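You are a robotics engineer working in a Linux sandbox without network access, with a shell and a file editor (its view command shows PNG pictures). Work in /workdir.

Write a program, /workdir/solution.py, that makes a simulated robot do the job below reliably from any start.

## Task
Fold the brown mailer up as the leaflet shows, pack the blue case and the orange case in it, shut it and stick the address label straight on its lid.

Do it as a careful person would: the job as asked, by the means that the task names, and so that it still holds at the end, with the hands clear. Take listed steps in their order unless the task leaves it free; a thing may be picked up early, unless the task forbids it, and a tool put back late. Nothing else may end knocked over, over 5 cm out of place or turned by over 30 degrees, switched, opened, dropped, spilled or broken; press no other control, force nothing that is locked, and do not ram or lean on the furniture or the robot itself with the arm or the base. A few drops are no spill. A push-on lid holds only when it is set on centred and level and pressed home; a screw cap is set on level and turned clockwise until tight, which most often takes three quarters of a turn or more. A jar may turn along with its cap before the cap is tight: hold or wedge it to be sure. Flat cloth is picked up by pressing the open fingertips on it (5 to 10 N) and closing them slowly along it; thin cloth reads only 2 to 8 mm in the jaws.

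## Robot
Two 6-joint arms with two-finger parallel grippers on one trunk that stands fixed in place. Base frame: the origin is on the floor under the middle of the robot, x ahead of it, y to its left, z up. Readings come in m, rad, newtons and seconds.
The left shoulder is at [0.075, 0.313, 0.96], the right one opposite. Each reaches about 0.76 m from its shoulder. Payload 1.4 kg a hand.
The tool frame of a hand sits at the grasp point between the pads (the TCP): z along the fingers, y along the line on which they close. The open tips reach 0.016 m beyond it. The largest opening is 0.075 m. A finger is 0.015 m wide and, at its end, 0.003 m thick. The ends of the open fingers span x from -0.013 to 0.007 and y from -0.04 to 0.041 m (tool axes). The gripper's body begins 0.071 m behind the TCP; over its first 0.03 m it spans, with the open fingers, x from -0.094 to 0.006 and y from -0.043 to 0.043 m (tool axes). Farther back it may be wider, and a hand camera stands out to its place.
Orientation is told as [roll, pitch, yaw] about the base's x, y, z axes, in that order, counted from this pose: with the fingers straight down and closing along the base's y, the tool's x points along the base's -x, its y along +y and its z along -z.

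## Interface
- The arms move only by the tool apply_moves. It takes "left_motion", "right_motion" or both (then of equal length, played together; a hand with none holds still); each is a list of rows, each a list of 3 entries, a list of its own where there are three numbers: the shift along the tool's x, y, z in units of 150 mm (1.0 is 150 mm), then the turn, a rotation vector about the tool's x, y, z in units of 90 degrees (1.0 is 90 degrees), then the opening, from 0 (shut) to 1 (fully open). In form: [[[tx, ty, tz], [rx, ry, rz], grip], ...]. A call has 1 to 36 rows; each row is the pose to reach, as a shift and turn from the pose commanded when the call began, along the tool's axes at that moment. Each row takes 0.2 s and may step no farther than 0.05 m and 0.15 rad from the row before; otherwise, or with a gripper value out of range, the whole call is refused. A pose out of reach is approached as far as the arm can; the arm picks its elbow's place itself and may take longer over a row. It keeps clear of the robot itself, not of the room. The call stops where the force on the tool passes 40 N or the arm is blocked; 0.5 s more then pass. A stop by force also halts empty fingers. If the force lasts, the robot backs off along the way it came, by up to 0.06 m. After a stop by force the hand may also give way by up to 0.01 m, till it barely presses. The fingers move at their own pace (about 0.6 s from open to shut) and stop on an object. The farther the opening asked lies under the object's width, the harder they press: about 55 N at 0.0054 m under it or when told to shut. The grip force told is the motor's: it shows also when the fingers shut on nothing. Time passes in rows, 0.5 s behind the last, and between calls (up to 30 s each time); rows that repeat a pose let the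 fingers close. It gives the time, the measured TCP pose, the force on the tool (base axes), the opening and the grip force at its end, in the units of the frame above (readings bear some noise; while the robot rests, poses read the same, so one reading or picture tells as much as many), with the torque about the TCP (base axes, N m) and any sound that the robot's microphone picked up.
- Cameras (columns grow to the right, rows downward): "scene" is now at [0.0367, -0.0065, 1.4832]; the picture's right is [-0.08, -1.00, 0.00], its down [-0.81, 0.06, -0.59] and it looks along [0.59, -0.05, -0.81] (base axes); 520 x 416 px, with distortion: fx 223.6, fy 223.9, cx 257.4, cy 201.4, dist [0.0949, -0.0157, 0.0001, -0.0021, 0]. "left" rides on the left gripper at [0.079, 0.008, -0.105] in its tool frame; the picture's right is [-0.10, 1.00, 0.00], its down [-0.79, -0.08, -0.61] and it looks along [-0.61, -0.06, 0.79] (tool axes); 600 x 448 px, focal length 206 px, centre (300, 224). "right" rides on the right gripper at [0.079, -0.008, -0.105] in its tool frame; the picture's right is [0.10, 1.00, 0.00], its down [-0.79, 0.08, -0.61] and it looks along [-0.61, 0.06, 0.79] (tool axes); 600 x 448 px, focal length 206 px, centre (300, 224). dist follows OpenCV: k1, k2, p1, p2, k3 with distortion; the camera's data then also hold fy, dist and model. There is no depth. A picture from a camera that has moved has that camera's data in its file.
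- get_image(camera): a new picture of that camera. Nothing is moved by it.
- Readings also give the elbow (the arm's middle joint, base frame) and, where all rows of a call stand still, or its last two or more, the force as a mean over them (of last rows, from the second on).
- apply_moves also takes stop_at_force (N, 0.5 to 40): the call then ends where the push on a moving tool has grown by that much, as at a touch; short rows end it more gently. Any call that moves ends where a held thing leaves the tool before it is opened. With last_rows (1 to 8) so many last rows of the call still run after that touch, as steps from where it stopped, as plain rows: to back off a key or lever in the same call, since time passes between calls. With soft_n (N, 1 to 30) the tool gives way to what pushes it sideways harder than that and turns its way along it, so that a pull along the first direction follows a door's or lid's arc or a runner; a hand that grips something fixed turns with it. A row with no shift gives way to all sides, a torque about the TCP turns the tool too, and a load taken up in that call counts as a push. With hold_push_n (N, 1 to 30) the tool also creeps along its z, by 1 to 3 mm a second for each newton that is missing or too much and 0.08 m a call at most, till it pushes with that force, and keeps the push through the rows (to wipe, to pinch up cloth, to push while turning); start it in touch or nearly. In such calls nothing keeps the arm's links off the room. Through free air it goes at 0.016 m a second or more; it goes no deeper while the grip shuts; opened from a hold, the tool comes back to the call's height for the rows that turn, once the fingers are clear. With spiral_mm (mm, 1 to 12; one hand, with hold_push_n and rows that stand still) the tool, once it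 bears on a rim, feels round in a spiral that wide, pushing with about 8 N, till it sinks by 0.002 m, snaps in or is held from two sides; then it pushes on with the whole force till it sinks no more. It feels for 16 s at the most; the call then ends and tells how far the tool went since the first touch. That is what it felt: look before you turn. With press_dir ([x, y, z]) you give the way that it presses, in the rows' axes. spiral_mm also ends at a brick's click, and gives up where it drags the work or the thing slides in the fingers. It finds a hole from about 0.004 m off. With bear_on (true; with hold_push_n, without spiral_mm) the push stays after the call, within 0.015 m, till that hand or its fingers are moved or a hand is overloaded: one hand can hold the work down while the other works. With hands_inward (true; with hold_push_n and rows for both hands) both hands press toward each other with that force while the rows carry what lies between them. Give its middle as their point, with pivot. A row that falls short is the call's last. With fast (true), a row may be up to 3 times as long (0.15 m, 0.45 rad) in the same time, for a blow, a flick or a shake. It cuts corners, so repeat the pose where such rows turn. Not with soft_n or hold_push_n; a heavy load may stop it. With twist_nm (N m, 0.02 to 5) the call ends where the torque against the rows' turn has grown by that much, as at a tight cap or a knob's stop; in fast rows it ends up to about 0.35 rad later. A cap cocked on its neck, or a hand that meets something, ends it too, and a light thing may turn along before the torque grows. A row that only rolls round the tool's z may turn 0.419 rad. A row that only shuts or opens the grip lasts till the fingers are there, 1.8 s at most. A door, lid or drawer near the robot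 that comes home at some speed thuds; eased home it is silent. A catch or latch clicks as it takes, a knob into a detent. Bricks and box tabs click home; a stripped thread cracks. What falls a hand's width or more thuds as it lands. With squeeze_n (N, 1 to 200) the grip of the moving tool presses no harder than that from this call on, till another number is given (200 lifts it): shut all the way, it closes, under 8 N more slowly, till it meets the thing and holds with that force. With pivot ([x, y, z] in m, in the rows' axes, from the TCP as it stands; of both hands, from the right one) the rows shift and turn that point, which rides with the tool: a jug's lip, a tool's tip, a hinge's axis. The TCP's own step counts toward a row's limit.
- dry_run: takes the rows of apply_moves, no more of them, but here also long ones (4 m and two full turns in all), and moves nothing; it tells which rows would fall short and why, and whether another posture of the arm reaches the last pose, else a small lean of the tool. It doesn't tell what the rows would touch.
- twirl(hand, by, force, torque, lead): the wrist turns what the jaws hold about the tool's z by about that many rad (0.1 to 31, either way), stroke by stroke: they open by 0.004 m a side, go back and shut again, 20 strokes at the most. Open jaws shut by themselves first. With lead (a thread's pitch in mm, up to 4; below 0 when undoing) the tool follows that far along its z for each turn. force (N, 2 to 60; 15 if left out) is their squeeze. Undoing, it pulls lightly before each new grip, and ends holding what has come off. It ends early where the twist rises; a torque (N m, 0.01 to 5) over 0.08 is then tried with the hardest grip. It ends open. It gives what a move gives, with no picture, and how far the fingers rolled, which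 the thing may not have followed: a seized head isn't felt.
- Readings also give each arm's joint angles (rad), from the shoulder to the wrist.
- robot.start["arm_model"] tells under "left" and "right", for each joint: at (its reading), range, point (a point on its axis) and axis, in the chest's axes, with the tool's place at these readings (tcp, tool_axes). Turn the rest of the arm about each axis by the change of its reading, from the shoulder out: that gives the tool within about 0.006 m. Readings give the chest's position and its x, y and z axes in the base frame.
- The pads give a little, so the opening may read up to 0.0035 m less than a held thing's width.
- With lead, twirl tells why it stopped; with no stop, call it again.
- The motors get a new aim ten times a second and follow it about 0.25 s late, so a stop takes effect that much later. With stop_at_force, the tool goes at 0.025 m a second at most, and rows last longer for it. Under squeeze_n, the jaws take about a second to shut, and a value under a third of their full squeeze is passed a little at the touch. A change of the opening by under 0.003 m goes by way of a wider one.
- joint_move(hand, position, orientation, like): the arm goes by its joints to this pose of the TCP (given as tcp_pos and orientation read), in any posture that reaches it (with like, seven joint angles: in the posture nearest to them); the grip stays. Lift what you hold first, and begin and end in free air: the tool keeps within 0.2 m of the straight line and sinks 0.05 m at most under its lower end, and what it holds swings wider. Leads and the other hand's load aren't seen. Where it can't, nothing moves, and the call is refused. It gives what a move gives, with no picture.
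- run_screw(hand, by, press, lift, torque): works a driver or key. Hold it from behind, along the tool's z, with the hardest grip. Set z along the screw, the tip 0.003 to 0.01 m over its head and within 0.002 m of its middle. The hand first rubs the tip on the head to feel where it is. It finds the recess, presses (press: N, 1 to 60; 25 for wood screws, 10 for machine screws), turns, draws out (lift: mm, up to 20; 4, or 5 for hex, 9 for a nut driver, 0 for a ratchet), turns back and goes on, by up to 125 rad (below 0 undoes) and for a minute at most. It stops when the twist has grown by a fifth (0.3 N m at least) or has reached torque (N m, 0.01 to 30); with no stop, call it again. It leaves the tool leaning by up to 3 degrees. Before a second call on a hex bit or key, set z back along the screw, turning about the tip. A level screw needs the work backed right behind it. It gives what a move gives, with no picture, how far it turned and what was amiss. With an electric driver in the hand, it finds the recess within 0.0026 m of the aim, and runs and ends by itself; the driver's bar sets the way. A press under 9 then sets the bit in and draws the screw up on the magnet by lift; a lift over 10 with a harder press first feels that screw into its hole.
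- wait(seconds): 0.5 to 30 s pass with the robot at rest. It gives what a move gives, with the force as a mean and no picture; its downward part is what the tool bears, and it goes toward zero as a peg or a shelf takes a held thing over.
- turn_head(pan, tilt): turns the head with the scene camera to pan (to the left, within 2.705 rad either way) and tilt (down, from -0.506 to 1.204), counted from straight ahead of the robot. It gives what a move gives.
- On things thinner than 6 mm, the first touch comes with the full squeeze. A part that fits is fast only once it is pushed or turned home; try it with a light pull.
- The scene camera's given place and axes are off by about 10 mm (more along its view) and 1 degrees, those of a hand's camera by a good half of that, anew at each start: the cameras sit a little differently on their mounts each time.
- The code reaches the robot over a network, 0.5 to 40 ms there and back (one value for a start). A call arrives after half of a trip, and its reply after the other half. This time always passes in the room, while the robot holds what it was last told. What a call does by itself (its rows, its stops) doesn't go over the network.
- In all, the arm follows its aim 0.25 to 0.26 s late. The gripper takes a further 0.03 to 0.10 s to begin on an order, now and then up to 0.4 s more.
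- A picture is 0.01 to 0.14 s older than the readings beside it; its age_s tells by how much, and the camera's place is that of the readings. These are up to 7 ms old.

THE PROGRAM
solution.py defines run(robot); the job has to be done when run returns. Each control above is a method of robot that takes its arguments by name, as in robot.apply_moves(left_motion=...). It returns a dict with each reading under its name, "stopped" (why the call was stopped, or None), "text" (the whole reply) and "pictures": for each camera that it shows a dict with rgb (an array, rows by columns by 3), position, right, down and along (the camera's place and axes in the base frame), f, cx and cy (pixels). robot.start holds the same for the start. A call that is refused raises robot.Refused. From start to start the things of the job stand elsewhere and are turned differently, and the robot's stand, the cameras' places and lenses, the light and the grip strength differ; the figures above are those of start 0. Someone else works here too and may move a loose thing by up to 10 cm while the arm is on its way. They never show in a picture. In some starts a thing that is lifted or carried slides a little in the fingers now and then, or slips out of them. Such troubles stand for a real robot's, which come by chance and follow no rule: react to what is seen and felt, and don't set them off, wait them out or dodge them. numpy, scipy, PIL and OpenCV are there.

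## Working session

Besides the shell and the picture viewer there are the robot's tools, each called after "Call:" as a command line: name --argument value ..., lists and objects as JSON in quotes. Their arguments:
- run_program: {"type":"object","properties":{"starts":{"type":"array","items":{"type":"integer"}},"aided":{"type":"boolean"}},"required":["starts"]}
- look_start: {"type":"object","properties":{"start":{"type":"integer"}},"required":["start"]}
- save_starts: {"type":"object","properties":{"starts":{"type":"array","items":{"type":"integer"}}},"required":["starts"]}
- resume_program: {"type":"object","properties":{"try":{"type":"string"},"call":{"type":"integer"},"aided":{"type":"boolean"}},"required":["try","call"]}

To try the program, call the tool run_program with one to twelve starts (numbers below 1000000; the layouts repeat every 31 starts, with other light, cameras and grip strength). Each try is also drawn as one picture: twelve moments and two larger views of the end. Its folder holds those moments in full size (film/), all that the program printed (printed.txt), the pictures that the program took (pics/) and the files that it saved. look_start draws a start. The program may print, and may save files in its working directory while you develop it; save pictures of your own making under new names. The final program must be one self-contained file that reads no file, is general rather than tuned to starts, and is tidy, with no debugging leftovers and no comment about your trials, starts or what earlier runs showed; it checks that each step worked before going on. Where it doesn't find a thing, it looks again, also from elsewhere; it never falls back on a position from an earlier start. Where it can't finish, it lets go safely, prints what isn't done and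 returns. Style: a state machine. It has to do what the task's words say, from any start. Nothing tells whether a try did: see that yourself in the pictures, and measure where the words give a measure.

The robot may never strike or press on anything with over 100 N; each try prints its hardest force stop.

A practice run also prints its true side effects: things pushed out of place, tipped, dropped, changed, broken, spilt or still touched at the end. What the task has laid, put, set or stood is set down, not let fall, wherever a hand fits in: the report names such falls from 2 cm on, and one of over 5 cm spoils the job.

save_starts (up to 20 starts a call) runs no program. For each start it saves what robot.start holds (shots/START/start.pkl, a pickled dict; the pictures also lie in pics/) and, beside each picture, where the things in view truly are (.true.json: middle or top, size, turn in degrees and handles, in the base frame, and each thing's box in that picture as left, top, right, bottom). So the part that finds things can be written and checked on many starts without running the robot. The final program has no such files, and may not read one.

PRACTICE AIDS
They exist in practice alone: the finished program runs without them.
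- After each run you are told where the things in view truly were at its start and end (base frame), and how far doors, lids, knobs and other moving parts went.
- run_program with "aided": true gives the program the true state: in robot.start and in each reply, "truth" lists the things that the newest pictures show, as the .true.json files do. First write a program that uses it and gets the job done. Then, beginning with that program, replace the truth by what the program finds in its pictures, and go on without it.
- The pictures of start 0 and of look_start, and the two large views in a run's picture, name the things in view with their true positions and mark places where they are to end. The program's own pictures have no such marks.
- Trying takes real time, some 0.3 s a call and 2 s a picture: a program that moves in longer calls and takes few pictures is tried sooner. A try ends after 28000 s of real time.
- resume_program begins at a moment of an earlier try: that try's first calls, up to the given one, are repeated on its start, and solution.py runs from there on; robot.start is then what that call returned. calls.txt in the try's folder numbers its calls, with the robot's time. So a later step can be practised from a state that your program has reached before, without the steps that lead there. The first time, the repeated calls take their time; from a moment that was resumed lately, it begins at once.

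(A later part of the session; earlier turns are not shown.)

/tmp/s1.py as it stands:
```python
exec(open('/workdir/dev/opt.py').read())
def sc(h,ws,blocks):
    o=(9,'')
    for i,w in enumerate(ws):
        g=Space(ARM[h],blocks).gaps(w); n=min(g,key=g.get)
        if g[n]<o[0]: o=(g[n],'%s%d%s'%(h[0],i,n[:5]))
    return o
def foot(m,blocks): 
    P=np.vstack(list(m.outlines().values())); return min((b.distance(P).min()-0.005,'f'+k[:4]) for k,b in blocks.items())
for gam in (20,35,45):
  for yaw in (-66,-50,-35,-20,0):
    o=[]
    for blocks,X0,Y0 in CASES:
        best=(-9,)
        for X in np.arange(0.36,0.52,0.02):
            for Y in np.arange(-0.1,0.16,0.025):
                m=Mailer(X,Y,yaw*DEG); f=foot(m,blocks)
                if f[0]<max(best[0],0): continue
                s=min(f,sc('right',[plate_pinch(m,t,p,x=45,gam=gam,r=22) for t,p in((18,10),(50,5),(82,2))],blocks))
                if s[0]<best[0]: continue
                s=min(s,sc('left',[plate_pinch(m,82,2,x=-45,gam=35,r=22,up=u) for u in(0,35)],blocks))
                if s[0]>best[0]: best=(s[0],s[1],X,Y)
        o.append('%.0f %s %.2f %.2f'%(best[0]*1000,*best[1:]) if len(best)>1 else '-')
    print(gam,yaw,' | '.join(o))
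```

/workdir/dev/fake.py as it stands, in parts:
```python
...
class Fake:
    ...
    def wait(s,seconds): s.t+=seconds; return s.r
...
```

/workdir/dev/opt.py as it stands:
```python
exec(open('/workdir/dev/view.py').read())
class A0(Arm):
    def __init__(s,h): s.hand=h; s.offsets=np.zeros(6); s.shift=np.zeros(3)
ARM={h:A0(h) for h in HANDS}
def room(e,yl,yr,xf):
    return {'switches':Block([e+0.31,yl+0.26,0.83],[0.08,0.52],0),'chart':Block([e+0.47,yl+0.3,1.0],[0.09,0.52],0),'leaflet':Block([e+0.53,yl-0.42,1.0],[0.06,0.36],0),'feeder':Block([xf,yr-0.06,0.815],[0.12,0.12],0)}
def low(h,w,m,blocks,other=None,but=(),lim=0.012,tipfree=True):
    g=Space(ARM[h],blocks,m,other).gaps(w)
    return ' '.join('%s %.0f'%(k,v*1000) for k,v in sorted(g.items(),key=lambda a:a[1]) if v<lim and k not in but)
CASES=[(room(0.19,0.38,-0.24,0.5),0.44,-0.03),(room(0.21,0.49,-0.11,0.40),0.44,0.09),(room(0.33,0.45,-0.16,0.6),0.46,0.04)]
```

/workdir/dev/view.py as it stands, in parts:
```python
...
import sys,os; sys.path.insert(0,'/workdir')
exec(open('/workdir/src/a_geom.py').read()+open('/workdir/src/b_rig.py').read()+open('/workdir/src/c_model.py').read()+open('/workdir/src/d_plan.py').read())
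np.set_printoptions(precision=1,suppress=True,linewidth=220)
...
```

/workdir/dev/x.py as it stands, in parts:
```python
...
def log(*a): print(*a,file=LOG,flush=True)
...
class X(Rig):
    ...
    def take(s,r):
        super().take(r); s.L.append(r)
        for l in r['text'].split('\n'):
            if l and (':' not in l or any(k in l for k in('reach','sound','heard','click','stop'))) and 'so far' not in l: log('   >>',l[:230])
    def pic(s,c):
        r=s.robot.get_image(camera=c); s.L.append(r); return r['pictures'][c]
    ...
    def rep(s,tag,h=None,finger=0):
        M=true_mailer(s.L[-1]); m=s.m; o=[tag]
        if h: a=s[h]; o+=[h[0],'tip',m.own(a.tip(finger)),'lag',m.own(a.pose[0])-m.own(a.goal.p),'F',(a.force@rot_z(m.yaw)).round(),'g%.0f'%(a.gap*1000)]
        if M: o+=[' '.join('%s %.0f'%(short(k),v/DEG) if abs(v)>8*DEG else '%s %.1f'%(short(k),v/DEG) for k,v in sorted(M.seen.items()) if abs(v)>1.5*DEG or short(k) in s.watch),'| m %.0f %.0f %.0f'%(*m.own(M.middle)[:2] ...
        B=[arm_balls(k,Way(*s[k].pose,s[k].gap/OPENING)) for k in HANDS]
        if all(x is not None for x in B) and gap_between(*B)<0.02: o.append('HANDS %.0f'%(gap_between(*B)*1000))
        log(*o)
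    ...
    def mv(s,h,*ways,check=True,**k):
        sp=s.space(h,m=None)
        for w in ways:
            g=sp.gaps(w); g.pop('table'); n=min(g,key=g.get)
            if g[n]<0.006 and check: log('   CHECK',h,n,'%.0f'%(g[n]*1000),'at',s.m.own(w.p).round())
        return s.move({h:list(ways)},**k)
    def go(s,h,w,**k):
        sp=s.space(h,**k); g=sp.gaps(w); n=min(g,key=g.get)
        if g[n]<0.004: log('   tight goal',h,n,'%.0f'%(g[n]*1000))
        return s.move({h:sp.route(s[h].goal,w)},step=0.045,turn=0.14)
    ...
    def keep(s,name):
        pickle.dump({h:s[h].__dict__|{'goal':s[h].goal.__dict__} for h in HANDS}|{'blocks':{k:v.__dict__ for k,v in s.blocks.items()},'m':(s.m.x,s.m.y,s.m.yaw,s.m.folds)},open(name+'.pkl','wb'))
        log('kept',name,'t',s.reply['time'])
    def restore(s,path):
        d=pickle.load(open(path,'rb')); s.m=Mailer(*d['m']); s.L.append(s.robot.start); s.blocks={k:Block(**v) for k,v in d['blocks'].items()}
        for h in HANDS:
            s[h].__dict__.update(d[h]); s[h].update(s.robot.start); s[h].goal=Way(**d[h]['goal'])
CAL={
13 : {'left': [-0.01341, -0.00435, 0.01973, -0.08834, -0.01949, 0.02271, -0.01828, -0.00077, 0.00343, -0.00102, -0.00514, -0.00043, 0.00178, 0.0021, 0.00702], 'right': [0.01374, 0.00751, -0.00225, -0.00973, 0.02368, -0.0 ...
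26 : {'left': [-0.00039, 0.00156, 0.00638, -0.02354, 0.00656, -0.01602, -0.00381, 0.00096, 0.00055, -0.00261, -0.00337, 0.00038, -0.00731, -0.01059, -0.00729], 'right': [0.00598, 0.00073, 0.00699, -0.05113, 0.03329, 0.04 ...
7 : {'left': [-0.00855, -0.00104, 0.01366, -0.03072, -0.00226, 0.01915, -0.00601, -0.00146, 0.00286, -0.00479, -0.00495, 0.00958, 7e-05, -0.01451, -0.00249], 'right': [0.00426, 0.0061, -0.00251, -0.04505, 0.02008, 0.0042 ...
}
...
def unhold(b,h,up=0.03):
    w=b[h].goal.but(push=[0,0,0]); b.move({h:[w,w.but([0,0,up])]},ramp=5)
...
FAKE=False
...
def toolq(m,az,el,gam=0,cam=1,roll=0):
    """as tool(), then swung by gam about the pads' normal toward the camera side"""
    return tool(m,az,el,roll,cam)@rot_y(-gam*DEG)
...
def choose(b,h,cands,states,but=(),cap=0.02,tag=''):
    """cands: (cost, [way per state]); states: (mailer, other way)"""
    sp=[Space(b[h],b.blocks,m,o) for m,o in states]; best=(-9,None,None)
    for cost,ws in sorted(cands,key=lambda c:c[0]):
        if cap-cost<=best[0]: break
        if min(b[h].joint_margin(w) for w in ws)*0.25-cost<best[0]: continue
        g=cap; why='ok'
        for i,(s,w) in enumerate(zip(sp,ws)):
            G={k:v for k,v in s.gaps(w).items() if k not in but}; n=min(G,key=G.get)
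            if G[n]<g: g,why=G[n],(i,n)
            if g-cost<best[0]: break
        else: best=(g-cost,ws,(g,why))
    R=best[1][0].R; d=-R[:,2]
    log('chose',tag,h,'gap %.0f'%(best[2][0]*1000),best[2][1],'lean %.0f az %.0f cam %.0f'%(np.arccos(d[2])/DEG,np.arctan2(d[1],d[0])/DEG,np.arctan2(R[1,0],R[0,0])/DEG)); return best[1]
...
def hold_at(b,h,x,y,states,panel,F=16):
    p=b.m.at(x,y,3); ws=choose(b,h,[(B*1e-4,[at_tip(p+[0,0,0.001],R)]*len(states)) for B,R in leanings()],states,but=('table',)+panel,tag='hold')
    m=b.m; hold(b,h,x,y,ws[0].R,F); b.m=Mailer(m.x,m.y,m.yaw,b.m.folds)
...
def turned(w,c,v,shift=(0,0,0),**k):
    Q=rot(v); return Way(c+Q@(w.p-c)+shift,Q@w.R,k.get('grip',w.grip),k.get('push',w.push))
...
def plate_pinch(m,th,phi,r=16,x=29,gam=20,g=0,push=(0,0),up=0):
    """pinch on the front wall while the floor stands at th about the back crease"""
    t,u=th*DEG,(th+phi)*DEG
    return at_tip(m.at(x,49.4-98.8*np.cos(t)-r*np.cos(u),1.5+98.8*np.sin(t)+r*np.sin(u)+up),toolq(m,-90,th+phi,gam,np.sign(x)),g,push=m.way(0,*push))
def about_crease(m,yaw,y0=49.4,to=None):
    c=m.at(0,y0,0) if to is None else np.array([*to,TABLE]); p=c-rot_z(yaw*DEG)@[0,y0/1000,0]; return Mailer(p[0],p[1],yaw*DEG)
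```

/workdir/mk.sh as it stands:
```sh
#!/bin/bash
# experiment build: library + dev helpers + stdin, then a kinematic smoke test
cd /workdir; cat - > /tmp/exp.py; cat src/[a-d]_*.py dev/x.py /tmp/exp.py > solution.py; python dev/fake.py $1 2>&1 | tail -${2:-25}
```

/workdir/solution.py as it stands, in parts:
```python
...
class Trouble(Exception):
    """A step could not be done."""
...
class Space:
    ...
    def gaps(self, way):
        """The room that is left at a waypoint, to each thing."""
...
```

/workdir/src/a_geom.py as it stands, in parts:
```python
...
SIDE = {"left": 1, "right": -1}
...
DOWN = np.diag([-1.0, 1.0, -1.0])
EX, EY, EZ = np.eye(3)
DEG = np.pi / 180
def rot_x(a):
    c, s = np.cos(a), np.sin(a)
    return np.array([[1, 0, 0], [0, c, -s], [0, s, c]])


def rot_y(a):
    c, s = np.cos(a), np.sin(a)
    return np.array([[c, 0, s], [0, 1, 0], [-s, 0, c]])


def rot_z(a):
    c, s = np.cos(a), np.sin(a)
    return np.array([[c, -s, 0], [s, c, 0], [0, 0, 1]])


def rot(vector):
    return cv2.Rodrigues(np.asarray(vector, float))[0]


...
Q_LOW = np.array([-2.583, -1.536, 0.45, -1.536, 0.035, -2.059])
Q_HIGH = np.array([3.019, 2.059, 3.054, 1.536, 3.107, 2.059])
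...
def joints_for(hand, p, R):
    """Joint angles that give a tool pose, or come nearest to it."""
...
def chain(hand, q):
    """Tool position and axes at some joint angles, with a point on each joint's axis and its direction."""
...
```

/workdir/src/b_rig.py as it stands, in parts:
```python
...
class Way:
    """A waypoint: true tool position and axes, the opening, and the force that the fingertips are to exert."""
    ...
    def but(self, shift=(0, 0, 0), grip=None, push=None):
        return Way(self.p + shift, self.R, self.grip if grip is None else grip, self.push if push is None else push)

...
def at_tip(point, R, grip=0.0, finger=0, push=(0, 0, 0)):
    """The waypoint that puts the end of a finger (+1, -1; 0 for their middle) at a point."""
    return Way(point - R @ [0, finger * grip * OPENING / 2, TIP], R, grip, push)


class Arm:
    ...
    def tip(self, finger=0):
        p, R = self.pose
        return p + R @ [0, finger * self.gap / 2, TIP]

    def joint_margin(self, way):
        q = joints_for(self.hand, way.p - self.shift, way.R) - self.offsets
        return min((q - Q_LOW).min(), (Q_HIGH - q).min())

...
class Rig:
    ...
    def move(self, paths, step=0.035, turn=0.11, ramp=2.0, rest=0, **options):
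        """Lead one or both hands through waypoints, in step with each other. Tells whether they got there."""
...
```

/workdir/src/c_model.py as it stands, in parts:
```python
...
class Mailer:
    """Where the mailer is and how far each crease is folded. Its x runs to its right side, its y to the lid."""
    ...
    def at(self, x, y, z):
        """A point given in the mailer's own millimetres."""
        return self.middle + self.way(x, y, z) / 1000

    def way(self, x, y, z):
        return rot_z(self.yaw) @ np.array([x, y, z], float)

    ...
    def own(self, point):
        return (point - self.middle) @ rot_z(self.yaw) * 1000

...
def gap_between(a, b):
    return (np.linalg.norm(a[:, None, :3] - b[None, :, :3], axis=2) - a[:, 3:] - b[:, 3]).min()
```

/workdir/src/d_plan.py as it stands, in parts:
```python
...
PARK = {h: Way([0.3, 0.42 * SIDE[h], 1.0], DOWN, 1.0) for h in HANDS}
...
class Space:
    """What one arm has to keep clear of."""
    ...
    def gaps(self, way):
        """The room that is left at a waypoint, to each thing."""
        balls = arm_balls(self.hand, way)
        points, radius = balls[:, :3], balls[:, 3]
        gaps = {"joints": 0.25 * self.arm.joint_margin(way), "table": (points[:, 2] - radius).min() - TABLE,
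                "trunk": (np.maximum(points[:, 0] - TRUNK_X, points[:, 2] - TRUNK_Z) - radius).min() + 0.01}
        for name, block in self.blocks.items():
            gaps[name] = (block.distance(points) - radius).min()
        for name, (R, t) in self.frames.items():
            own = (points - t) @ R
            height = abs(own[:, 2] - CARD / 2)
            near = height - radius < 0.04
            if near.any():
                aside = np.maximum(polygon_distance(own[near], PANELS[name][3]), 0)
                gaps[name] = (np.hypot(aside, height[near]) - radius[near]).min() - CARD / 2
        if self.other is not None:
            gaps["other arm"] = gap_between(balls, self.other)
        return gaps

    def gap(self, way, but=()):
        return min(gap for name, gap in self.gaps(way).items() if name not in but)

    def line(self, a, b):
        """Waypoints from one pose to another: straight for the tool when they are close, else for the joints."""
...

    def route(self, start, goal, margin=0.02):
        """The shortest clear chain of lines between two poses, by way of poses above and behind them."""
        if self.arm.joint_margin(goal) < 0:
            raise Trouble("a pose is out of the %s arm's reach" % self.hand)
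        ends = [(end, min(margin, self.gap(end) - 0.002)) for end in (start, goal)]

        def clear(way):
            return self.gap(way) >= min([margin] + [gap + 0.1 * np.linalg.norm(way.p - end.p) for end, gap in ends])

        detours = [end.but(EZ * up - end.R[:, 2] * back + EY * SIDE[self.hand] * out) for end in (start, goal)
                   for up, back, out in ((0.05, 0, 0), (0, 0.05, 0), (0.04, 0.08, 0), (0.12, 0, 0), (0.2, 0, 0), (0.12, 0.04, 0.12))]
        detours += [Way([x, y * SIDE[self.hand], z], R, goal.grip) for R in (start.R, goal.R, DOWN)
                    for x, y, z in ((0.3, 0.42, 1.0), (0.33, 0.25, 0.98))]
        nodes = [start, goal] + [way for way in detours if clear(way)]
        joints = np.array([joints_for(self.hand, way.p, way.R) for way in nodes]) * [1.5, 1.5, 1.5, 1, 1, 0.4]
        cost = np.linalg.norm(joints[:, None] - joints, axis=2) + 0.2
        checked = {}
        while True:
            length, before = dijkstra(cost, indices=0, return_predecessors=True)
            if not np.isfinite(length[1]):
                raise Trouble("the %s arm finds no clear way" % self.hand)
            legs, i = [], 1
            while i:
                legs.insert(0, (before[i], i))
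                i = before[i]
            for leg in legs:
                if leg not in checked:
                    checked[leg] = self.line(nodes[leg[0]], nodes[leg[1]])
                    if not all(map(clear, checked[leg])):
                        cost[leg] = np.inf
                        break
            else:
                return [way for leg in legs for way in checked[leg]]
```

```bash
cd /workdir; cat >> dev/x.py <<'E'
def plane(b):
    T={t['name'][13:]:np.array(t['centre']) for t in b.L[-1]['truth'] if 'centre' in t and t['name'].startswith('brown')}
    ref={'front wall':(0,-76.7),'left front ear':(-102,-76),'right front ear':(102,-76),'':(0,0),'back wall':(0,77),'left back ear':(-102,76),'right back ear':(102,76)}
    k=[n for n in ref if n in T]; A=np.array([[*ref[n],0] for n in k])/1000; B=np.array([T[n] for n in k])
    Q=Rotation.align_vectors(B-B.mean(0),A-A.mean(0))[0].as_matrix(); c=B.mean(0)-Q@A.mean(0); own=rot_z(-b.m.yaw)@Q
    log('   plane',len(k),'centre',b.m.own(c),'yaw/roll/pitch',Rotation.from_matrix(own).as_euler('ZYX')/DEG,'front45',b.m.own(c+Q@[.045,-.104,0])); return c,Q
E
./mk.sh <<'E'
def run(robot):
    b=X(robot,CAL[13]); b.restore('/workdir/runs/046_start13/under.pkl'); b.watch=('front','back'); m0=b.m
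    m=b.m=Mailer(0.43,0.07,-66*DEG)
    w=b['left'].goal; w1=turned(w,m0.middle,EZ*(m.yaw-m0.yaw),m.middle-m0.middle)
    w2=at_tip(m.at(-187,-20,118),rot(m.way(-22*DEG,0,0))@toolq(m,180,5,0,1),0,push=[0,0,.3])
    b.mv('left',w.but([0,0,.03]),w1.but([0,0,.04]),w2,step=0.02); b.pic('scene'); b.rep('lifted','left')
    c,Q=plane(b) if not FAKE else (m.at(0,0,85),rot_z(m.yaw)@rot_y(.2)@rot_x(-.38))
    R=Q@rot_x(-6*DEG)@toolq(Mailer(0,0,0),-90,0,35,1); G=at_tip(c+Q@[.042,-.074,0],R,.9)
    b.go('right',G.but(-R[:,2]*.055),m=None); b.mv('right',G,step=0.015); b.pic('right'); b.pic('scene'); b.rep('around','right'); b.mv('right',G.but(grip=0),rest=1); b.rep('pinched','right')
    w=b['left'].goal; b.mv('left',w.but(grip=.5),rest=1); b.mv('left',w.but(-w.R[:,2]*.04,grip=.5)); b.pic('scene'); b.rep('handed','right'); b.keep('handed')
    if not FAKE: c,Q=plane(b); log('grasp',Q.T@(b['right'].tip()-c)*1000)
    m=b.m=Mailer(0.425,0.08,-66*DEG)
    P=lambda *a,**k:plate_pinch(b.m,*a,x=42,gam=35,r=24,**k); mv=lambda *w,**k:b.mv('right',*w,**k)
    mv(P(20,8,up=10),step=0.015); b.pic('scene'); b.rep('low','right')
    hold_at(b,'left',-25,85,[(m,P(20,8)),(m,P(82,2))],('back','lid')); b.m=m; b.rep('held','right')
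    for th in (35,60,82):
        mv(P(th,3,push=2*np.array([np.sin(th*DEG),np.cos(th*DEG)])+th/20*np.array([np.cos(th*DEG),-np.sin(th*DEG)])),step=0.015); b.rep('plate %d'%th,'right')
    unhold(b,'left',0.02); b.m=m; b.go('left',PARK['left'],m=None); b.pic('scene'); b.rep('alone','right'); b.keep('plate')
    mv(P(84,2,up=10)); ws=[]
    for k in np.linspace(0,1,7): b.m=about_crease(m,-66-84*k,to=m.at(0,49.4,0)[:2]*(1-k)+k*np.array([.41,.11])); ws.append(P(86,2,up=10))
    mv(*ws); b.pic('scene'); b.rep('spun','right')
    for th,f in((88,(0,-2)),(95,(1.5,-6)),(108,(1,-6)),(120,(0,-6)),(132,(-1,-5)),(143,(-1.5,-5))):
        mv(P(th,0,push=f),step=0.012); b.rep('plate %d'%th,'right')
    b.take(robot.wait(seconds=6)); b.pic('scene'); b.rep('held','right')
    mv(P(120,0,push=(0,-3)),P(90,0,up=8)); b.rep('back','right'); m2=b.m; ws=[]
    for k in np.linspace(0,1,6): b.m=about_crease(m2,-150+72*k,to=m2.at(0,49.4,0)[:2]*(1-k)+k*np.array([.48,.06])); ws.append(P(86-30*k,2,up=10))
    mv(*ws); mv(P(36,4,up=4),P(20,24,push=(0,-2)),P(0,52,push=(0,-3)),P(0,75,push=(0,-4)),P(0,92,push=(0,-5)),step=0.015); b.pic('scene'); b.rep('up','right'); b.keep('walls')
E
```

```text
fake time 15
Traceback (most recent call last):
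  File "/workdir/dev/fake.py", line 28, in <module>
    try: g['run'](f)
         ~~~~~~~~^^^
  File "/workdir/solution.py", line 734, in run
    hold_at(b,'left',-25,85,[(m,P(20,8)),(m,P(82,2))],('back','lid')); b.m=m; b.rep('held','right')
    ~~~~~~~^^^^^^^^^^^^^^^^^^^^^^^^^^^^^^^^^^^^^^^^^^^^^^^^^^^^^^^^^^
  File "/workdir/solution.py", line 687, in hold_at
    m=b.m; hold(b,h,x,y,ws[0].R,F); b.m=Mailer(m.x,m.y,m.yaw,b.m.folds)
           ~~~~^^^^^^^^^^^^^^^^^^^
  File "/workdir/solution.py", line 537, in hold
    b.go(h,w.but([0,0,.025])); b.move({h:[w.but([0,0,.01]),w.but([0,0,.004]),w,w.but(push=[0,0,-2]),w.but(push=[0,0,-F])]},step=0.008,ramp=3); b.rep('hold',h); b.see()
    ~~~~^^^^^^^^^^^^^^^^^^^^^
  File "/workdir/solution.py", line 499, in go
    return s.move({h:sp.route(s[h].goal,w)},step=0.045,turn=0.14)
                     ~~~~~~~~^^^^^^^^^^^^^
  File "/workdir/solution.py", line 434, in route
    raise Trouble("the %s arm finds no clear way" % self.hand)
Trouble: the left arm finds no clear way
```

```bash
cd /workdir; cat > /tmp/dbg.py <<'E'
import re
s=open('/workdir/solution.py').read()
s=s.replace('''                raise Trouble("the %s arm finds no clear way" % self.hand)''','''                print(len(nodes),[ {k:round(v*1000) for k,v in self.gaps(e).items() if v<0.03} for e in (start,goal)],[{k:round(v*1000) for k,v in self.gaps(e).items() if v<0.02} for e in detours]); raise Trouble("x")''')
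open('/tmp/sol_dbg.py','w').write(s)
E
python /tmp/dbg.py; sed 's#/workdir/solution.py#/tmp/sol_dbg.py#g' dev/fake.py > /tmp/fake_dbg.py; python /tmp/fake_dbg.py 2>&1 | head -3 | cut -c1-1500
```

```text
4 [{'joints': 13, 'table': 26, 'trunk': 25}, {'table': 28, 'back': 25, 'lid': 28}] [{'joints': -18}, {'joints': -45, 'trunk': 20}, {'joints': -88}, {'joints': -71}, {'joints': -140}, {'joints': -204}, {'joints': 1}, {'joints': 1}, {'joints': -57}, {'joints': -57}, {'joints': -91}, {'joints': -79}, {'joints': -197}, {'joints': 19}, {'joints': 11}, {}, {'joints': 11}, {}]
fake time 15
Traceback (most recent call last):
```

```bash
cd /workdir; python - <<'E'
s=open('src/d_plan.py').read()
s=s[:s.index('    def route(')]+'''    def route(self, start, goal, margin=0.02):
        """A short clear chain of lines between two poses: by way of poses above and behind them, else of random ones."""
        if self.arm.joint_margin(goal) < -0.02:
            raise Trouble("a pose is out of the %s arm's reach" % self.hand)
        ends = [(end, min(margin, self.gap(end) - 0.002)) for end in (start, goal)]

        def clear(way):
            return self.gap(way) >= min([margin] + [gap + 0.1 * np.linalg.norm(way.p - end.p) for end, gap in ends])

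        detours = [end.but(EZ * up - end.R[:, 2] * back + EY * SIDE[self.hand] * out) for end in (start, goal)
                   for up, back, out in ((0.04, 0, 0), (0, 0.05, 0), (0.04, 0.08, 0), (0.1, 0, 0), (0.05, 0.02, 0.1))]
        detours += [Way([x, y * SIDE[self.hand], z], DOWN, goal.grip) for x, y, z in ((0.3, 0.42, 1.0), (0.33, 0.25, 0.95))]
        nodes, checked = [start, goal], {}
        random = np.random.default_rng(0)
        qa, qb = joints_for(self.hand, start.p, start.R), joints_for(self.hand, goal.p, goal.R)
        for spread in (0.1, 0.2, 0.3, 0.5, 0.7, 0):
            nodes += [way for way in detours if clear(way)]
            ways = self._search(nodes, checked, clear)
            if ways:
                return ways
            detours = [Way(*chain(self.hand, np.clip(qa + (qb - qa) * t + random.normal(0, spread, 6), Q_LOW + 0.08, Q_HIGH - 0.08))[:2],
                           goal.grip) for t in np.clip(random.uniform(-0.3, 1.3, 30), 0, 1)]
        raise Trouble("the %s arm finds no clear way" % self.hand)

    def _search(self, nodes, checked, clear):
        """The shortest way from the first node to the second, testing lines only as they come into question."""
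        joints = np.array([joints_for(self.hand, way.p, way.R) for way in nodes]) * [1.5, 1.5, 1.5, 1, 1, 0.4]
        cost = np.linalg.norm(joints[:, None] - joints, axis=2) + 0.2
        for leg in checked:
            if not checked[leg]:
                cost[leg] = np.inf
        for _ in range(120):
            length, before = dijkstra(cost, indices=0, return_predecessors=True)
            if not np.isfinite(length[1]):
                break
            legs, i = [], 1
            while i:
                legs.insert(0, (before[i], i))
                i = before[i]
            for leg in legs:
                if leg not in checked:
                    ways = self.line(nodes[leg[0]], nodes[leg[1]])
                    order = sorted(range(len(ways)), key=lambda k: (k % 4, k))
                    checked[leg] = ways if all(clear(ways[k]) for k in order) else None
                if not checked[leg]:
                    cost[leg] = np.inf
                    break
            else:
                return [way for leg in legs for way in checked[leg]]
'''
s=s.replace('"joints": 0.25 * self.arm','"joints": 0.4 * self.arm').replace('gap_between(balls, self.other)','gap_between(balls, self.other) - 0.01')
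open('src/d_plan.py','w').write(s)
s=open('dev/x.py').read().replace('for w in ws)*0.25','for w in ws)*0.4'); open('dev/x.py','w').write(s)
E
cp /tmp/exp.py /tmp/e2.py; time ./mk.sh < /tmp/e2.py
```

```text
   CHECK right joints 2 at [ 51.  36. 147.]
   CHECK right joints -83 at [-34. 138. 147.]
fake time 59
real	0m0.789s
user	0m0.917s
sys	0m0.060s
```

```bash
cd /workdir; sed -i 's/to=m2.at(0,49.4,0)\[:2\]\*(1-k)+k\*np.array(\[.48,.06\])/to=m2.at(0,49.4,0)[:2]*(1-k**3)+k**3*np.array([.48,.06])/' /tmp/e2.py; ./mk.sh < /tmp/e2.py
```

```text
   CHECK right joints 2 at [ 51.  36. 147.]
   CHECK right joints -83 at [-34. 138. 147.]
fake time 59
```

Call:
resume_program --try "runs/046_start13" --call 36 --aided true

```text
start 13: the program crashed; ended at 96 s after 2 calls; force stops 0; side effects: pin mailer is still touched; pin mailer left inner is still touched; picture: runs/051_start13/film.png
truly, at the start (base frame, m): brown mailer middle [0.431, -0.007, 0.741], turned -88.0 degrees; blue case middle [0.578, 0.268, 0.748], turned 11.0 degrees; brown mailer inside top [0.435, -0.006, 0.743], turned -88.0 degrees; orange case middle [0.593, 0.175, 0.748], turned 90.0 degrees; address label middle [0.512, -0.339, 0.815], turned -79.0 degrees; brown mailer right front ear middle [0.359, -0.11, 0.741], turned to -0.0 degrees (shut 90.0, open 0.0); brown mailer right outer wall middle [0.434, -0.118, 0.741], turned to -0.0 degrees (shut 90.0, open 0.0); brown mailer front wall middle [0.354, -0.009, 0.741], turned to 0.0 degrees (shut 90.0, open 0.0); brown mailer right wall top middle [0.435, -0.148, 0.741], turned to -0.0 degrees (shut 90.0, open 0.0); brown mailer left front ear middle [0.352, 0.092, 0.741], turned to -0.0 degrees (shut 90.0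, open 0.0); brown mailer right inner wall middle [0.436, -0.178, 0.741], turned to -0.0 degrees (shut 90.0, open 0.0); brown mailer left inner wall middle [0.426, 0.165, 0.741], turned to -0.0 degrees (shut 90.0, open 0.0); brown mailer left wall top middle [0.427, 0.135, 0.741], turned to -0.0 degrees (shut 90.0, open 0.0); brown mailer left outer wall middle [0.428, 0.104, 0.741], turned to -0.0 degrees (shut 90.0, open 0.0); brown mailer right back ear middle [0.51, -0.106, 0.741], turned to 0.0 degrees (shut 90.0, open 0.0); brown mailer back wall middle [0.508, -0.004, 0.741], turned to -0.0 degrees (shut 90.0, open 0.0)
truly, at the end (base frame, m): brown mailer middle [0.431, 0.075, 0.788], turned -71.0 degrees; blue case middle [0.61, 0.298, 0.748], turned 9.0 degrees; brown mailer inside top [0.435, 0.076, 0.788], turned -71.0 degrees; orange case middle [0.327, 0.348, 0.751], turned 1.0 degrees; brown mailer left inner wall middle [0.377, 0.229, 0.839], turned to -8.4 degrees (shut 90.0, open 0.0); brown mailer right front ear middle [0.395, -0.045, 0.774], turned to 1.4 degrees (shut 90.0, open 0.0); brown mailer right outer wall middle [0.466, -0.025, 0.757], turned to 9.3 degrees (shut 90.0, open 0.0); brown mailer left wall top middle [0.388, 0.202, 0.835], turned to -6.8 degrees (shut 90.0, open 0.0); brown mailer right wall top middle [0.477, -0.054, 0.753], turned to 4.4 degrees (shut 90.0, open 0.0); brown mailer front wall middle [0.362, 0.045, 0.805], turned to 0.1 degrees (shut 90.0, open 0.0); brown mailer left outer wall middle [0.397, 0.174, 0.824], turned to 3.5 degrees (shut 90.0, open 0.0); brown mailer right inner wall middle [0.489, -0.081, 0.752], turned to 3.8 degrees (shut 90.0, open 0.0); brown mailer right back ear middle [0.531, 0.012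, 0.746], turned to 9.2 degrees (shut 90.0, open 0.0); brown mailer left front ear middle [0.332, 0.137, 0.837], turned to 0.1 degrees (shut 90.0, open 0.0); brown mailer back wall middle [0.501, 0.104, 0.774], turned to 9.1 degrees (shut 90.0, open 0.0); brown mailer left back ear middle [0.468, 0.194, 0.806], turned to 0.1 degrees (shut 90.0, open 0.0)
truly, parts that move: brown mailer right front ear turns from 90 (shut) to 0 (open) degrees: -0 at the start, -0 to 1.4 on the way, 1.4 at the end; brown mailer right outer wall turns from 90 (shut) to 0 (open) degrees: -0 at the start, -0 to 9.3 on the way, 9.3 at the end; brown mailer front wall turns from 90 (shut) to 0 (open) degrees: 0 at the start, 0 to 0.1 on the way, 0.1 at the end; brown mailer right wall top turns from 90 (shut) to 0 (open) degrees: -0 at the start, -0.1 to 4.4 on the way, 4.4 at the end; brown mailer left front ear turns from 90 (shut) to 0 (open) degrees: -0 at the start, -0 to 0.1 on the way, 0.1 at the end; brown mailer right inner wall turns from 90 (shut) to 0 (open) degrees: -0 at the start, -0 to 3.8 on the way, 3.8 at the end; brown mailer left inner wall turns from 90 (shut) to 0 (open) degrees: -0 at the start, -8.4 to 6.5 on the way, -8.4 at the end; brown mailer left wall top turns from 90 (shut) to 0 (open) degrees: -0 at the start, -6.8 to 6.1 on the way, -6.8 at the end
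Traceback (most recent call last):
  File "solution.py", line 744, in run
    b.go('right',G.but(-R[:,2]*.055),m=None); b.mv('right',G,step=0.015); b.pic('right'); b.pic('scene'); b.rep('around','right'); b.mv('right',G.but(grip=0),rest=1); b.rep('pinched','right')
    ~~~~^^^^^^^^^^^^^^^^^^^^^^^^^^^^^^^^^^^^
  File "solution.py", line 515, in go
    return s.move({h:sp.route(s[h].goal,w)},step=0.045,turn=0.14)
                     ~~~~~~~~^^^^^^^^^^^^^
  File "solution.py", line 417, in route
    raise Trouble("a pose is out of the %s arm's reach" % self.hand)
<run_path>.Trouble: a pose is out of the right arm's reach
```

```bash
cd /workdir; ./l
```

```text
lifted l tip [-187.4  -11.8  108.3] lag [-0.3  8.2 -9.4] F [ 1.  1. -0.] g2 back 9 front 0.1 li -8 lo 3.5 lt -6.8 rbe 9 ri 3.8 ro 9 rt 4.4 | m -4 3 -5 z47 t23
   plane 7 centre [-3.6  3.1 50. ] yaw/roll/pitch [ -4.9  17.7 -12. ] front45 [  37.  -102.5   56.9]
   tight goal right joints -312
38 96.3 s get_image
```

```bash
cd /workdir; python - <<'E'
s=open('/tmp/e2.py').read()
s=s.replace("R=Q@rot_x(-6*DEG)@toolq(Mailer(0,0,0),-90,0,35,1)","R=toolq(m,-95,25,35,1)").replace("(m.at(0,0,85),rot_z(m.yaw)@rot_y(.2)@rot_x(-.38))","(m.at(-4,3,50),rot_z(m.yaw-.08)@rot_y(.31)@rot_x(-.21))")
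s=s.replace("b.mv('right',G.but(grip=0),rest=1)","w3=at_tip(m.at(-192,-12,55),rot(m.way(-16*DEG,0,0))@toolq(m,180,16,0,1),0); b.move({'right':G.but(grip=0),'left':w3},step=0.012,rest=1)")
s=s.replace("b.mv('left',w.but(grip=.5),rest=1); b.mv('left',w.but(-w.R[:,2]*.04,grip=.5))","b.mv('left',w.but(grip=.3),rest=1); b.mv('left',w.but(-w.R[:,2]*.04,grip=.3))")
s=s.replace("P(86-30*k,2,up=10)","P(84-32*k**.5,2,up=10)")
open('/tmp/e2.py','w').write(s)
E
./mk.sh < /tmp/e2.py
```

```text
   tight goal right joints -31
fake time 3
Traceback (most recent call last):
  File "/workdir/dev/fake.py", line 28, in <module>
    try: g['run'](f)
         ~~~~~~~~^^^
  File "/workdir/solution.py", line 744, in run
    b.go('right',G.but(-R[:,2]*.055),m=None); b.mv('right',G,step=0.015); b.pic('right'); b.pic('scene'); b.rep('around','right'); w3=at_tip(m.at(-192,-12,55),rot(m.way(-16*DEG,0,0))@toolq(m,180,16,0,1),0); b.move({'right':G.but(grip=0),'left':w3},step=0.012,rest=1); b.rep('pinched','right')
    ~~~~^^^^^^^^^^^^^^^^^^^^^^^^^^^^^^^^^^^^
  File "/workdir/solution.py", line 515, in go
    return s.move({h:sp.route(s[h].goal,w)},step=0.045,turn=0.14)
                     ~~~~~~~~^^^^^^^^^^^^^
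  File "/workdir/solution.py", line 417, in route
    raise Trouble("a pose is out of the %s arm's reach" % self.hand)
Trouble: a pose is out of the right arm's reach
```

```bash
cd /workdir; cat > /tmp/s3.py <<'E'
exec(open('/tmp/s1.py').read().split('for gam in')[0])
def sc(h,ws,blocks):
    o=(9,'')
    for i,w in enumerate(ws):
        g=Space(ARM[h],blocks).gaps(w); g['table']+=0.02; n=min(g,key=g.get)
        if g[n]<o[0]: o=(g[n],'%s%d%s'%(h[0],i,n[:5]))
    return o
for el in (25,32):
  for yaw in (-60,-70,-80,-90):
    o=[]
    for blocks,X0,Y0 in CASES:
        best=(-9,)
        for X in np.arange(0.38,0.52,0.015):
            for Y in np.arange(-0.05,0.2,0.025):
                m=Mailer(X,Y,yaw*DEG); f=foot(m,blocks)
                if f[0]<max(best[0],0): continue
                R=toolq(m,-90,el,35,1); G=at_tip(m.at(40,-72,49),R,.9)
                s=min(f,sc('right',[G.but(-R[:,2]*.055),G],blocks))
                if s[0]<best[0]: continue
                w=at_tip(m.at(-187,-20,112),rot(m.way(-20*DEG,0,0))@toolq(m,180,10,0,1),0); w3=at_tip(m.at(-192,-12,55),rot(m.way(-16*DEG,0,0))@toolq(m,180,18,0,1),0.3)
                s=min(s,sc('left',[w,w3,w3.but(-w3.R[:,2]*.03)],blocks))
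                if s[0]>best[0]: best=(s[0],s[1],X,Y)
        o.append('%.0f %s %.2f %.2f'%(best[0]*1000,*best[1:]) if len(best)>1 else '-')
    print(el,yaw,' | '.join(o))
E
time python /tmp/s3.py
```

```text
25 -60 24 l2trunk 0.44 0.12 | -2 r0feede 0.43 0.17 | 35 r1table 0.46 0.07
25 -70 6 r0trunk 0.43 0.12 | -7 r1feede 0.41 0.12 | 35 r1table 0.50 0.10
25 -80 -23 l0joint 0.38 0.10 | -23 l0joint 0.38 0.10 | 6 r0trunk 0.49 0.05
25 -90 -57 r0joint 0.38 0.03 | -133 l0joint 0.38 0.10 | -57 r0joint 0.38 0.03
32 -60 24 l2trunk 0.44 0.12 | 8 r0feede 0.43 0.17 | 37 r1table 0.46 0.07
32 -70 16 fleaf 0.43 0.12 | 3 l0joint 0.38 0.15 | 37 r1table 0.46 0.07
32 -80 2 l1switc 0.40 0.05 | -23 l0joint 0.38 0.10 | 18 ffeed 0.46 0.05
32 -90 -30 l2switc 0.43 -0.03 | -133 l0joint 0.38 0.10 | 8 r0joint 0.44 -0.03
real	0m4.548s
user	0m4.623s
sys	0m0.093s
```

```bash
cd /workdir; sed -i 's/Mailer(0.43,0.07,-66\*DEG)/Mailer(0.44,0.11,-57*DEG)/; s/toolq(m,-95,25,35,1)/toolq(m,-95,29,35,1)/' /tmp/e2.py; ./mk.sh < /tmp/e2.py
```

```text
   CHECK left orange case -1 at [-207.  -11.   59.]
   CHECK left trunk 4 at [-246.   -8.   70.]
   CHECK right joints 2 at [ 51.  36. 147.]
   CHECK right joints -83 at [-34. 138. 147.]
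fake time 60
```

Call:
resume_program --try "runs/046_start13" --call 36 --aided true

```text
start 13: the program ran to its end; ended at 156 s after 35 calls; force stops 0; side effects: pin mailer is still touched; pin mailer front is still touched; pin mailer right front ear is still touched; picture: runs/052_start13/film.png
truly, at the start (base frame, m): brown mailer middle [0.431, -0.007, 0.741], turned -88.0 degrees; blue case middle [0.578, 0.268, 0.748], turned 11.0 degrees; brown mailer inside top [0.435, -0.006, 0.743], turned -88.0 degrees; orange case middle [0.593, 0.175, 0.748], turned 90.0 degrees; address label middle [0.512, -0.339, 0.815], turned -79.0 degrees; brown mailer right front ear middle [0.359, -0.11, 0.741], turned to -0.0 degrees (shut 90.0, open 0.0); brown mailer right outer wall middle [0.434, -0.118, 0.741], turned to -0.0 degrees (shut 90.0, open 0.0); brown mailer front wall middle [0.354, -0.009, 0.741], turned to 0.0 degrees (shut 90.0, open 0.0); brown mailer right wall top middle [0.435, -0.148, 0.741], turned to -0.0 degrees (shut 90.0, open 0.0); brown mailer left front ear middle [0.352, 0.092, 0.741], turned to -0.0 degrees (shut 90.0, open 0.0); brown mailer right inner wall middle [0.436, -0.178, 0.741], turned to -0.0 degrees (shut 90.0, open 0.0); brown mailer left inner wall middle [0.426, 0.165, 0.741], turned to -0.0 degrees (shut 90.0, open 0.0); brown mailer left wall top middle [0.427, 0.135, 0.741], turned to -0.0 degrees (shut 90.0, open 0.0); brown mailer left outer wall middle [0.428, 0.104, 0.741], turned to -0.0 degrees (shut 90.0, open 0.0); brown mailer right back ear middle [0.51, -0.106, 0.741], turned to 0.0 degrees (shut 90.0, open 0.0); brown mailer back wall middle [0.508, -0.004, 0.741], turned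 to -0.0 degrees (shut 90.0, open 0.0)
truly, at the end (base frame, m): brown mailer middle [0.464, 0.071, 0.789], turned -77.0 degrees; blue case middle [0.61, 0.298, 0.748], turned 9.0 degrees; brown mailer inside top [0.467, 0.072, 0.785], turned -77.0 degrees; orange case middle [0.326, 0.349, 0.751], turned 1.0 degrees; brown mailer right front ear middle [0.465, -0.033, 0.86], turned to 0.1 degrees (shut 90.0, open 0.0); brown mailer front wall middle [0.442, 0.065, 0.861], turned to 4.4 degrees (shut 90.0, open 0.0); brown mailer right outer wall middle [0.49, -0.037, 0.788], turned to 2.5 degrees (shut 90.0, open 0.0); brown mailer right wall top middle [0.499, -0.067, 0.789], turned to 0.9 degrees (shut 90.0, open 0.0); brown mailer right back ear middle [0.528, -0.018, 0.742], turned to 0.4 degrees (shut 90.0, open 0.0); brown mailer back wall middle [0.507, 0.081, 0.742], turned to 70.8 degrees (shut 90.0, open 0.0); brown mailer right inner wall middle [0.507, -0.095, 0.789], turned to 1.0 degrees (shut 90.0, open 0.0); brown mailer left front ear middle [0.419, 0.164, 0.861], turned to 0.1 degrees (shut 90.0, open 0.0); brown mailer left outer wall middle [0.44, 0.179, 0.789], turned to 0.1 degrees (shut 90.0, open 0.0); brown mailer right lid wing middle [0.601, 0.008, 0.746], turned to 1.2 degrees (shut 90.0, open 0.0); brown mailer lid middle [0.58, 0.098, 0.746], turned to 5.1 degrees (shut 90.0, open 0.0); brown mailer left back ear middle [0.483, 0.179, 0.742], turned to -0.5 degrees (shut 90.0, open 0.0)
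truly, parts that move: brown mailer right front ear turns from 90 (shut) to 0 (open) degrees: -0 at the start, -7 to 0.1 on the way, 0.1 at the end; brown mailer right outer wall turns from 90 (shut) to 0 (open) degrees: -0 at the start, -0.2 to 10 on the way, 2.5 at the end; brown mailer front wall turns from 90 (shut) to 0 (open) degrees: 0 at the start, -4.7 to 6.6 on the way, 4.4 at the end; brown mailer right wall top turns from 90 (shut) to 0 (open) degrees: -0 at the start, -0.1 to 4.6 on the way, 0.9 at the end; brown mailer left front ear turns from 90 (shut) to 0 (open) degrees: -0 at the start, -0 to 0.1 on the way, 0.1 at the end; brown mailer right inner wall turns from 90 (shut) to 0 (open) degrees: -0 at the start, -0 to 3.9 on the way, 1 at the end; brown mailer left inner wall turns from 90 (shut) to 0 (open) degrees: -0 at the start, -8.3 to 6.5 on the way, 1 at the end; brown mailer left wall top turns from 90 (shut) to 0 (open) degrees: -0 at the start, -7.1 to 6.1 on the way, 1 at the end
```

```bash
cd /workdir; ./l
```

```text
lifted l tip [-186.4  -15.1  110.9] lag [ 0.7  4.8 -6.6] F [ 1. -0. -0.] g2 back 9 front -4.7 li -8 lo 2.2 lt -7.1 rbe 10 rfe -7.0 ri 3.9 ro 10 rt 4.6 | m -1 8 -5 z49 t24
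   plane 7 centre [-1.2  7.7 50.9] yaw/roll/pitch [ -5.1  19.1 -11. ] front45 [ 38.5 -98.3  54.9]
around r tip [ 36.4 -67.2  52.4] lag [-0.   1.2  1.8] F [ 0. -1.  0.] g68 back 4.0 front -1.3 li -4.3 lt -4.1 | m 3 -9 -6 z74 t24
pinched r tip [ 36.2 -63.1  55.4] lag [-0.3  5.3  4.7] F [ 0.  2. -1.] g4 back 11 front 6.6 li 5.2 lo 1.8 lt 4.5 | m -1 -20 -3 z41 t20
   CHECK left orange case -1 at [-207.  -11.   59.]
   CHECK left trunk 4 at [-246.   -8.   70.]
handed r tip [ 36.4 -63.   55.5] lag [-0.1  5.4  4.8] F [-1.  0.  1.] g4 back 11 front 5.5 | m -0 -19 -4 z42 t20
kept handed t 109.0
   plane 7 centre [  0.  -17.6  45.6] yaw/roll/pitch [ -4.2   2.5 -19.1] front45 [  39.1 -119.1   77.5]
grasp [ 39.2 -44.1  -2.9]
low r tip [ 40.8 -61.7  63.7] lag [-1.1  2.8  6.8] F [ 0.  1. -1.] g3 back 9 front 4.1 | m -3 -24 3 z46 t22
chose hold left gap 20 ok lean 15 az 90 cam 137
hold l tip [-25.6  79.1   2.3] lag [-0.4 -5.6 -0.7] F [ 0.  2. 18.] g0 back 9 front 2.0 lid 17 | m -1 -27 3 z38 t26
held r tip [ 41.  -64.3  58.6] lag [-1.   0.4  2. ] F [-1.  4. -3.] g3 back 9 front 2.0 lid 17 | m -1 -27 3 z38 t26
plate 35 r tip [ 42.1 -53.2  74.1] lag [ 0.2 -2.7  1.1] F [ 1. -7.  2.] g3 back 18 front 1.9 lid 18 | m -1 -22 3 z47 t36
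plate 60 r tip [ 40.6 -17.9 101.4] lag [-1.4 -6.7 -6.8] F [-1. -5.  0.] g3 back 47 front -0.2 lid 18 | m -3 -3 3 z62 t65
plate 82 r tip [ 38.8  20.  108.9] lag [ -3.3 -12.7 -14.3] F [-1. -4.  1.] g3 back 74 front -1.2 lid 17 | m -3 18 3 z66 t90
alone r tip [ 46.4  40.1 112.7] lag [  4.2   6.3 -10.4] F [-0. -1. -0.] g3 back 66 front 1.7 lid 13 | m 6 47 0 z70 t82
kept plate t 127.2
   CHECK right joints 2 at [ 51.  36. 147.]
   CHECK right joints -83 at [-34. 138. 147.]
spun r tip [ 40.4  44.1 134.7] lag [-1.4  2.3  0.6] F [ 1.  2. -1.] g3 back 64 front 2.5 lid 11 | m -3 50 0 z92 t84
plate 88 r tip [ 46.9  48.5 113.7] lag [  4.6   3.1 -10.3] F [ 0. -0. -0.] g3 back 69 front 2.5 lid 12 | m 5 52 0 z70 t84
plate 95 r tip [ 56.8  74.  103. ] lag [ 13.9  13.1 -20.2] F [-1. -1.  3.] g3 back 79 front 2.7 lid 10 | m 15 75 0 z59 t89
plate 108 r tip [56.6 97.9 97.5] lag [ 13.8   9.9 -20.1] F [-1. -0.  1.] g3 back 97 front 2.0 lid 6.8 | m 14 88 -1 z55 t103
plate 120 r tip [ 57.4 116.3  87.1] lag [ 14.6   5.  -19.9] F [-1. -0.  3.] g3 back 112 front 1.7 lid 5.4 | m 14 100 -2 z49 t116
plate 132 r tip [ 55.2 131.   74.6] lag [ 12.5  -0.6 -17.5] F [-0.  1.  2.] g3 back 127 front 1.4 lid 4.9 | m 11 108 -3 z41 t130
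plate 143 r tip [ 52.9 142.3  63.8] lag [ 10.5  -5.1 -11.2] F [1. 1. 3.] g3 back 135 front 1.0 lid 7.1 | m 7 114 -3 z37 t143
held r tip [ 52.9 142.6  63.7] lag [ 10.4  -4.8 -11.3] F [1. 0. 4.] g3 back 136 front 1.0 lid 7.2 | m 7 114 -3 z37 t143
back r tip [ 45.5  49.6 128.4] lag [ 3.4  0.2 -3.8] F [ 2.  1. -1.] g3 back 75 front 0.4 lid 5.8 | m 1 50 0 z87 t89
up r tip [27.8 17.5 83.7] lag [-13.6  62.6  57.3] F [ 2. -3. 17.] g2 back 71 front 4.4 lid 5.1 ro 2.5 | m -14 36 1 z48 t71
kept walls t 155.5
71 155.6 s get_image
```

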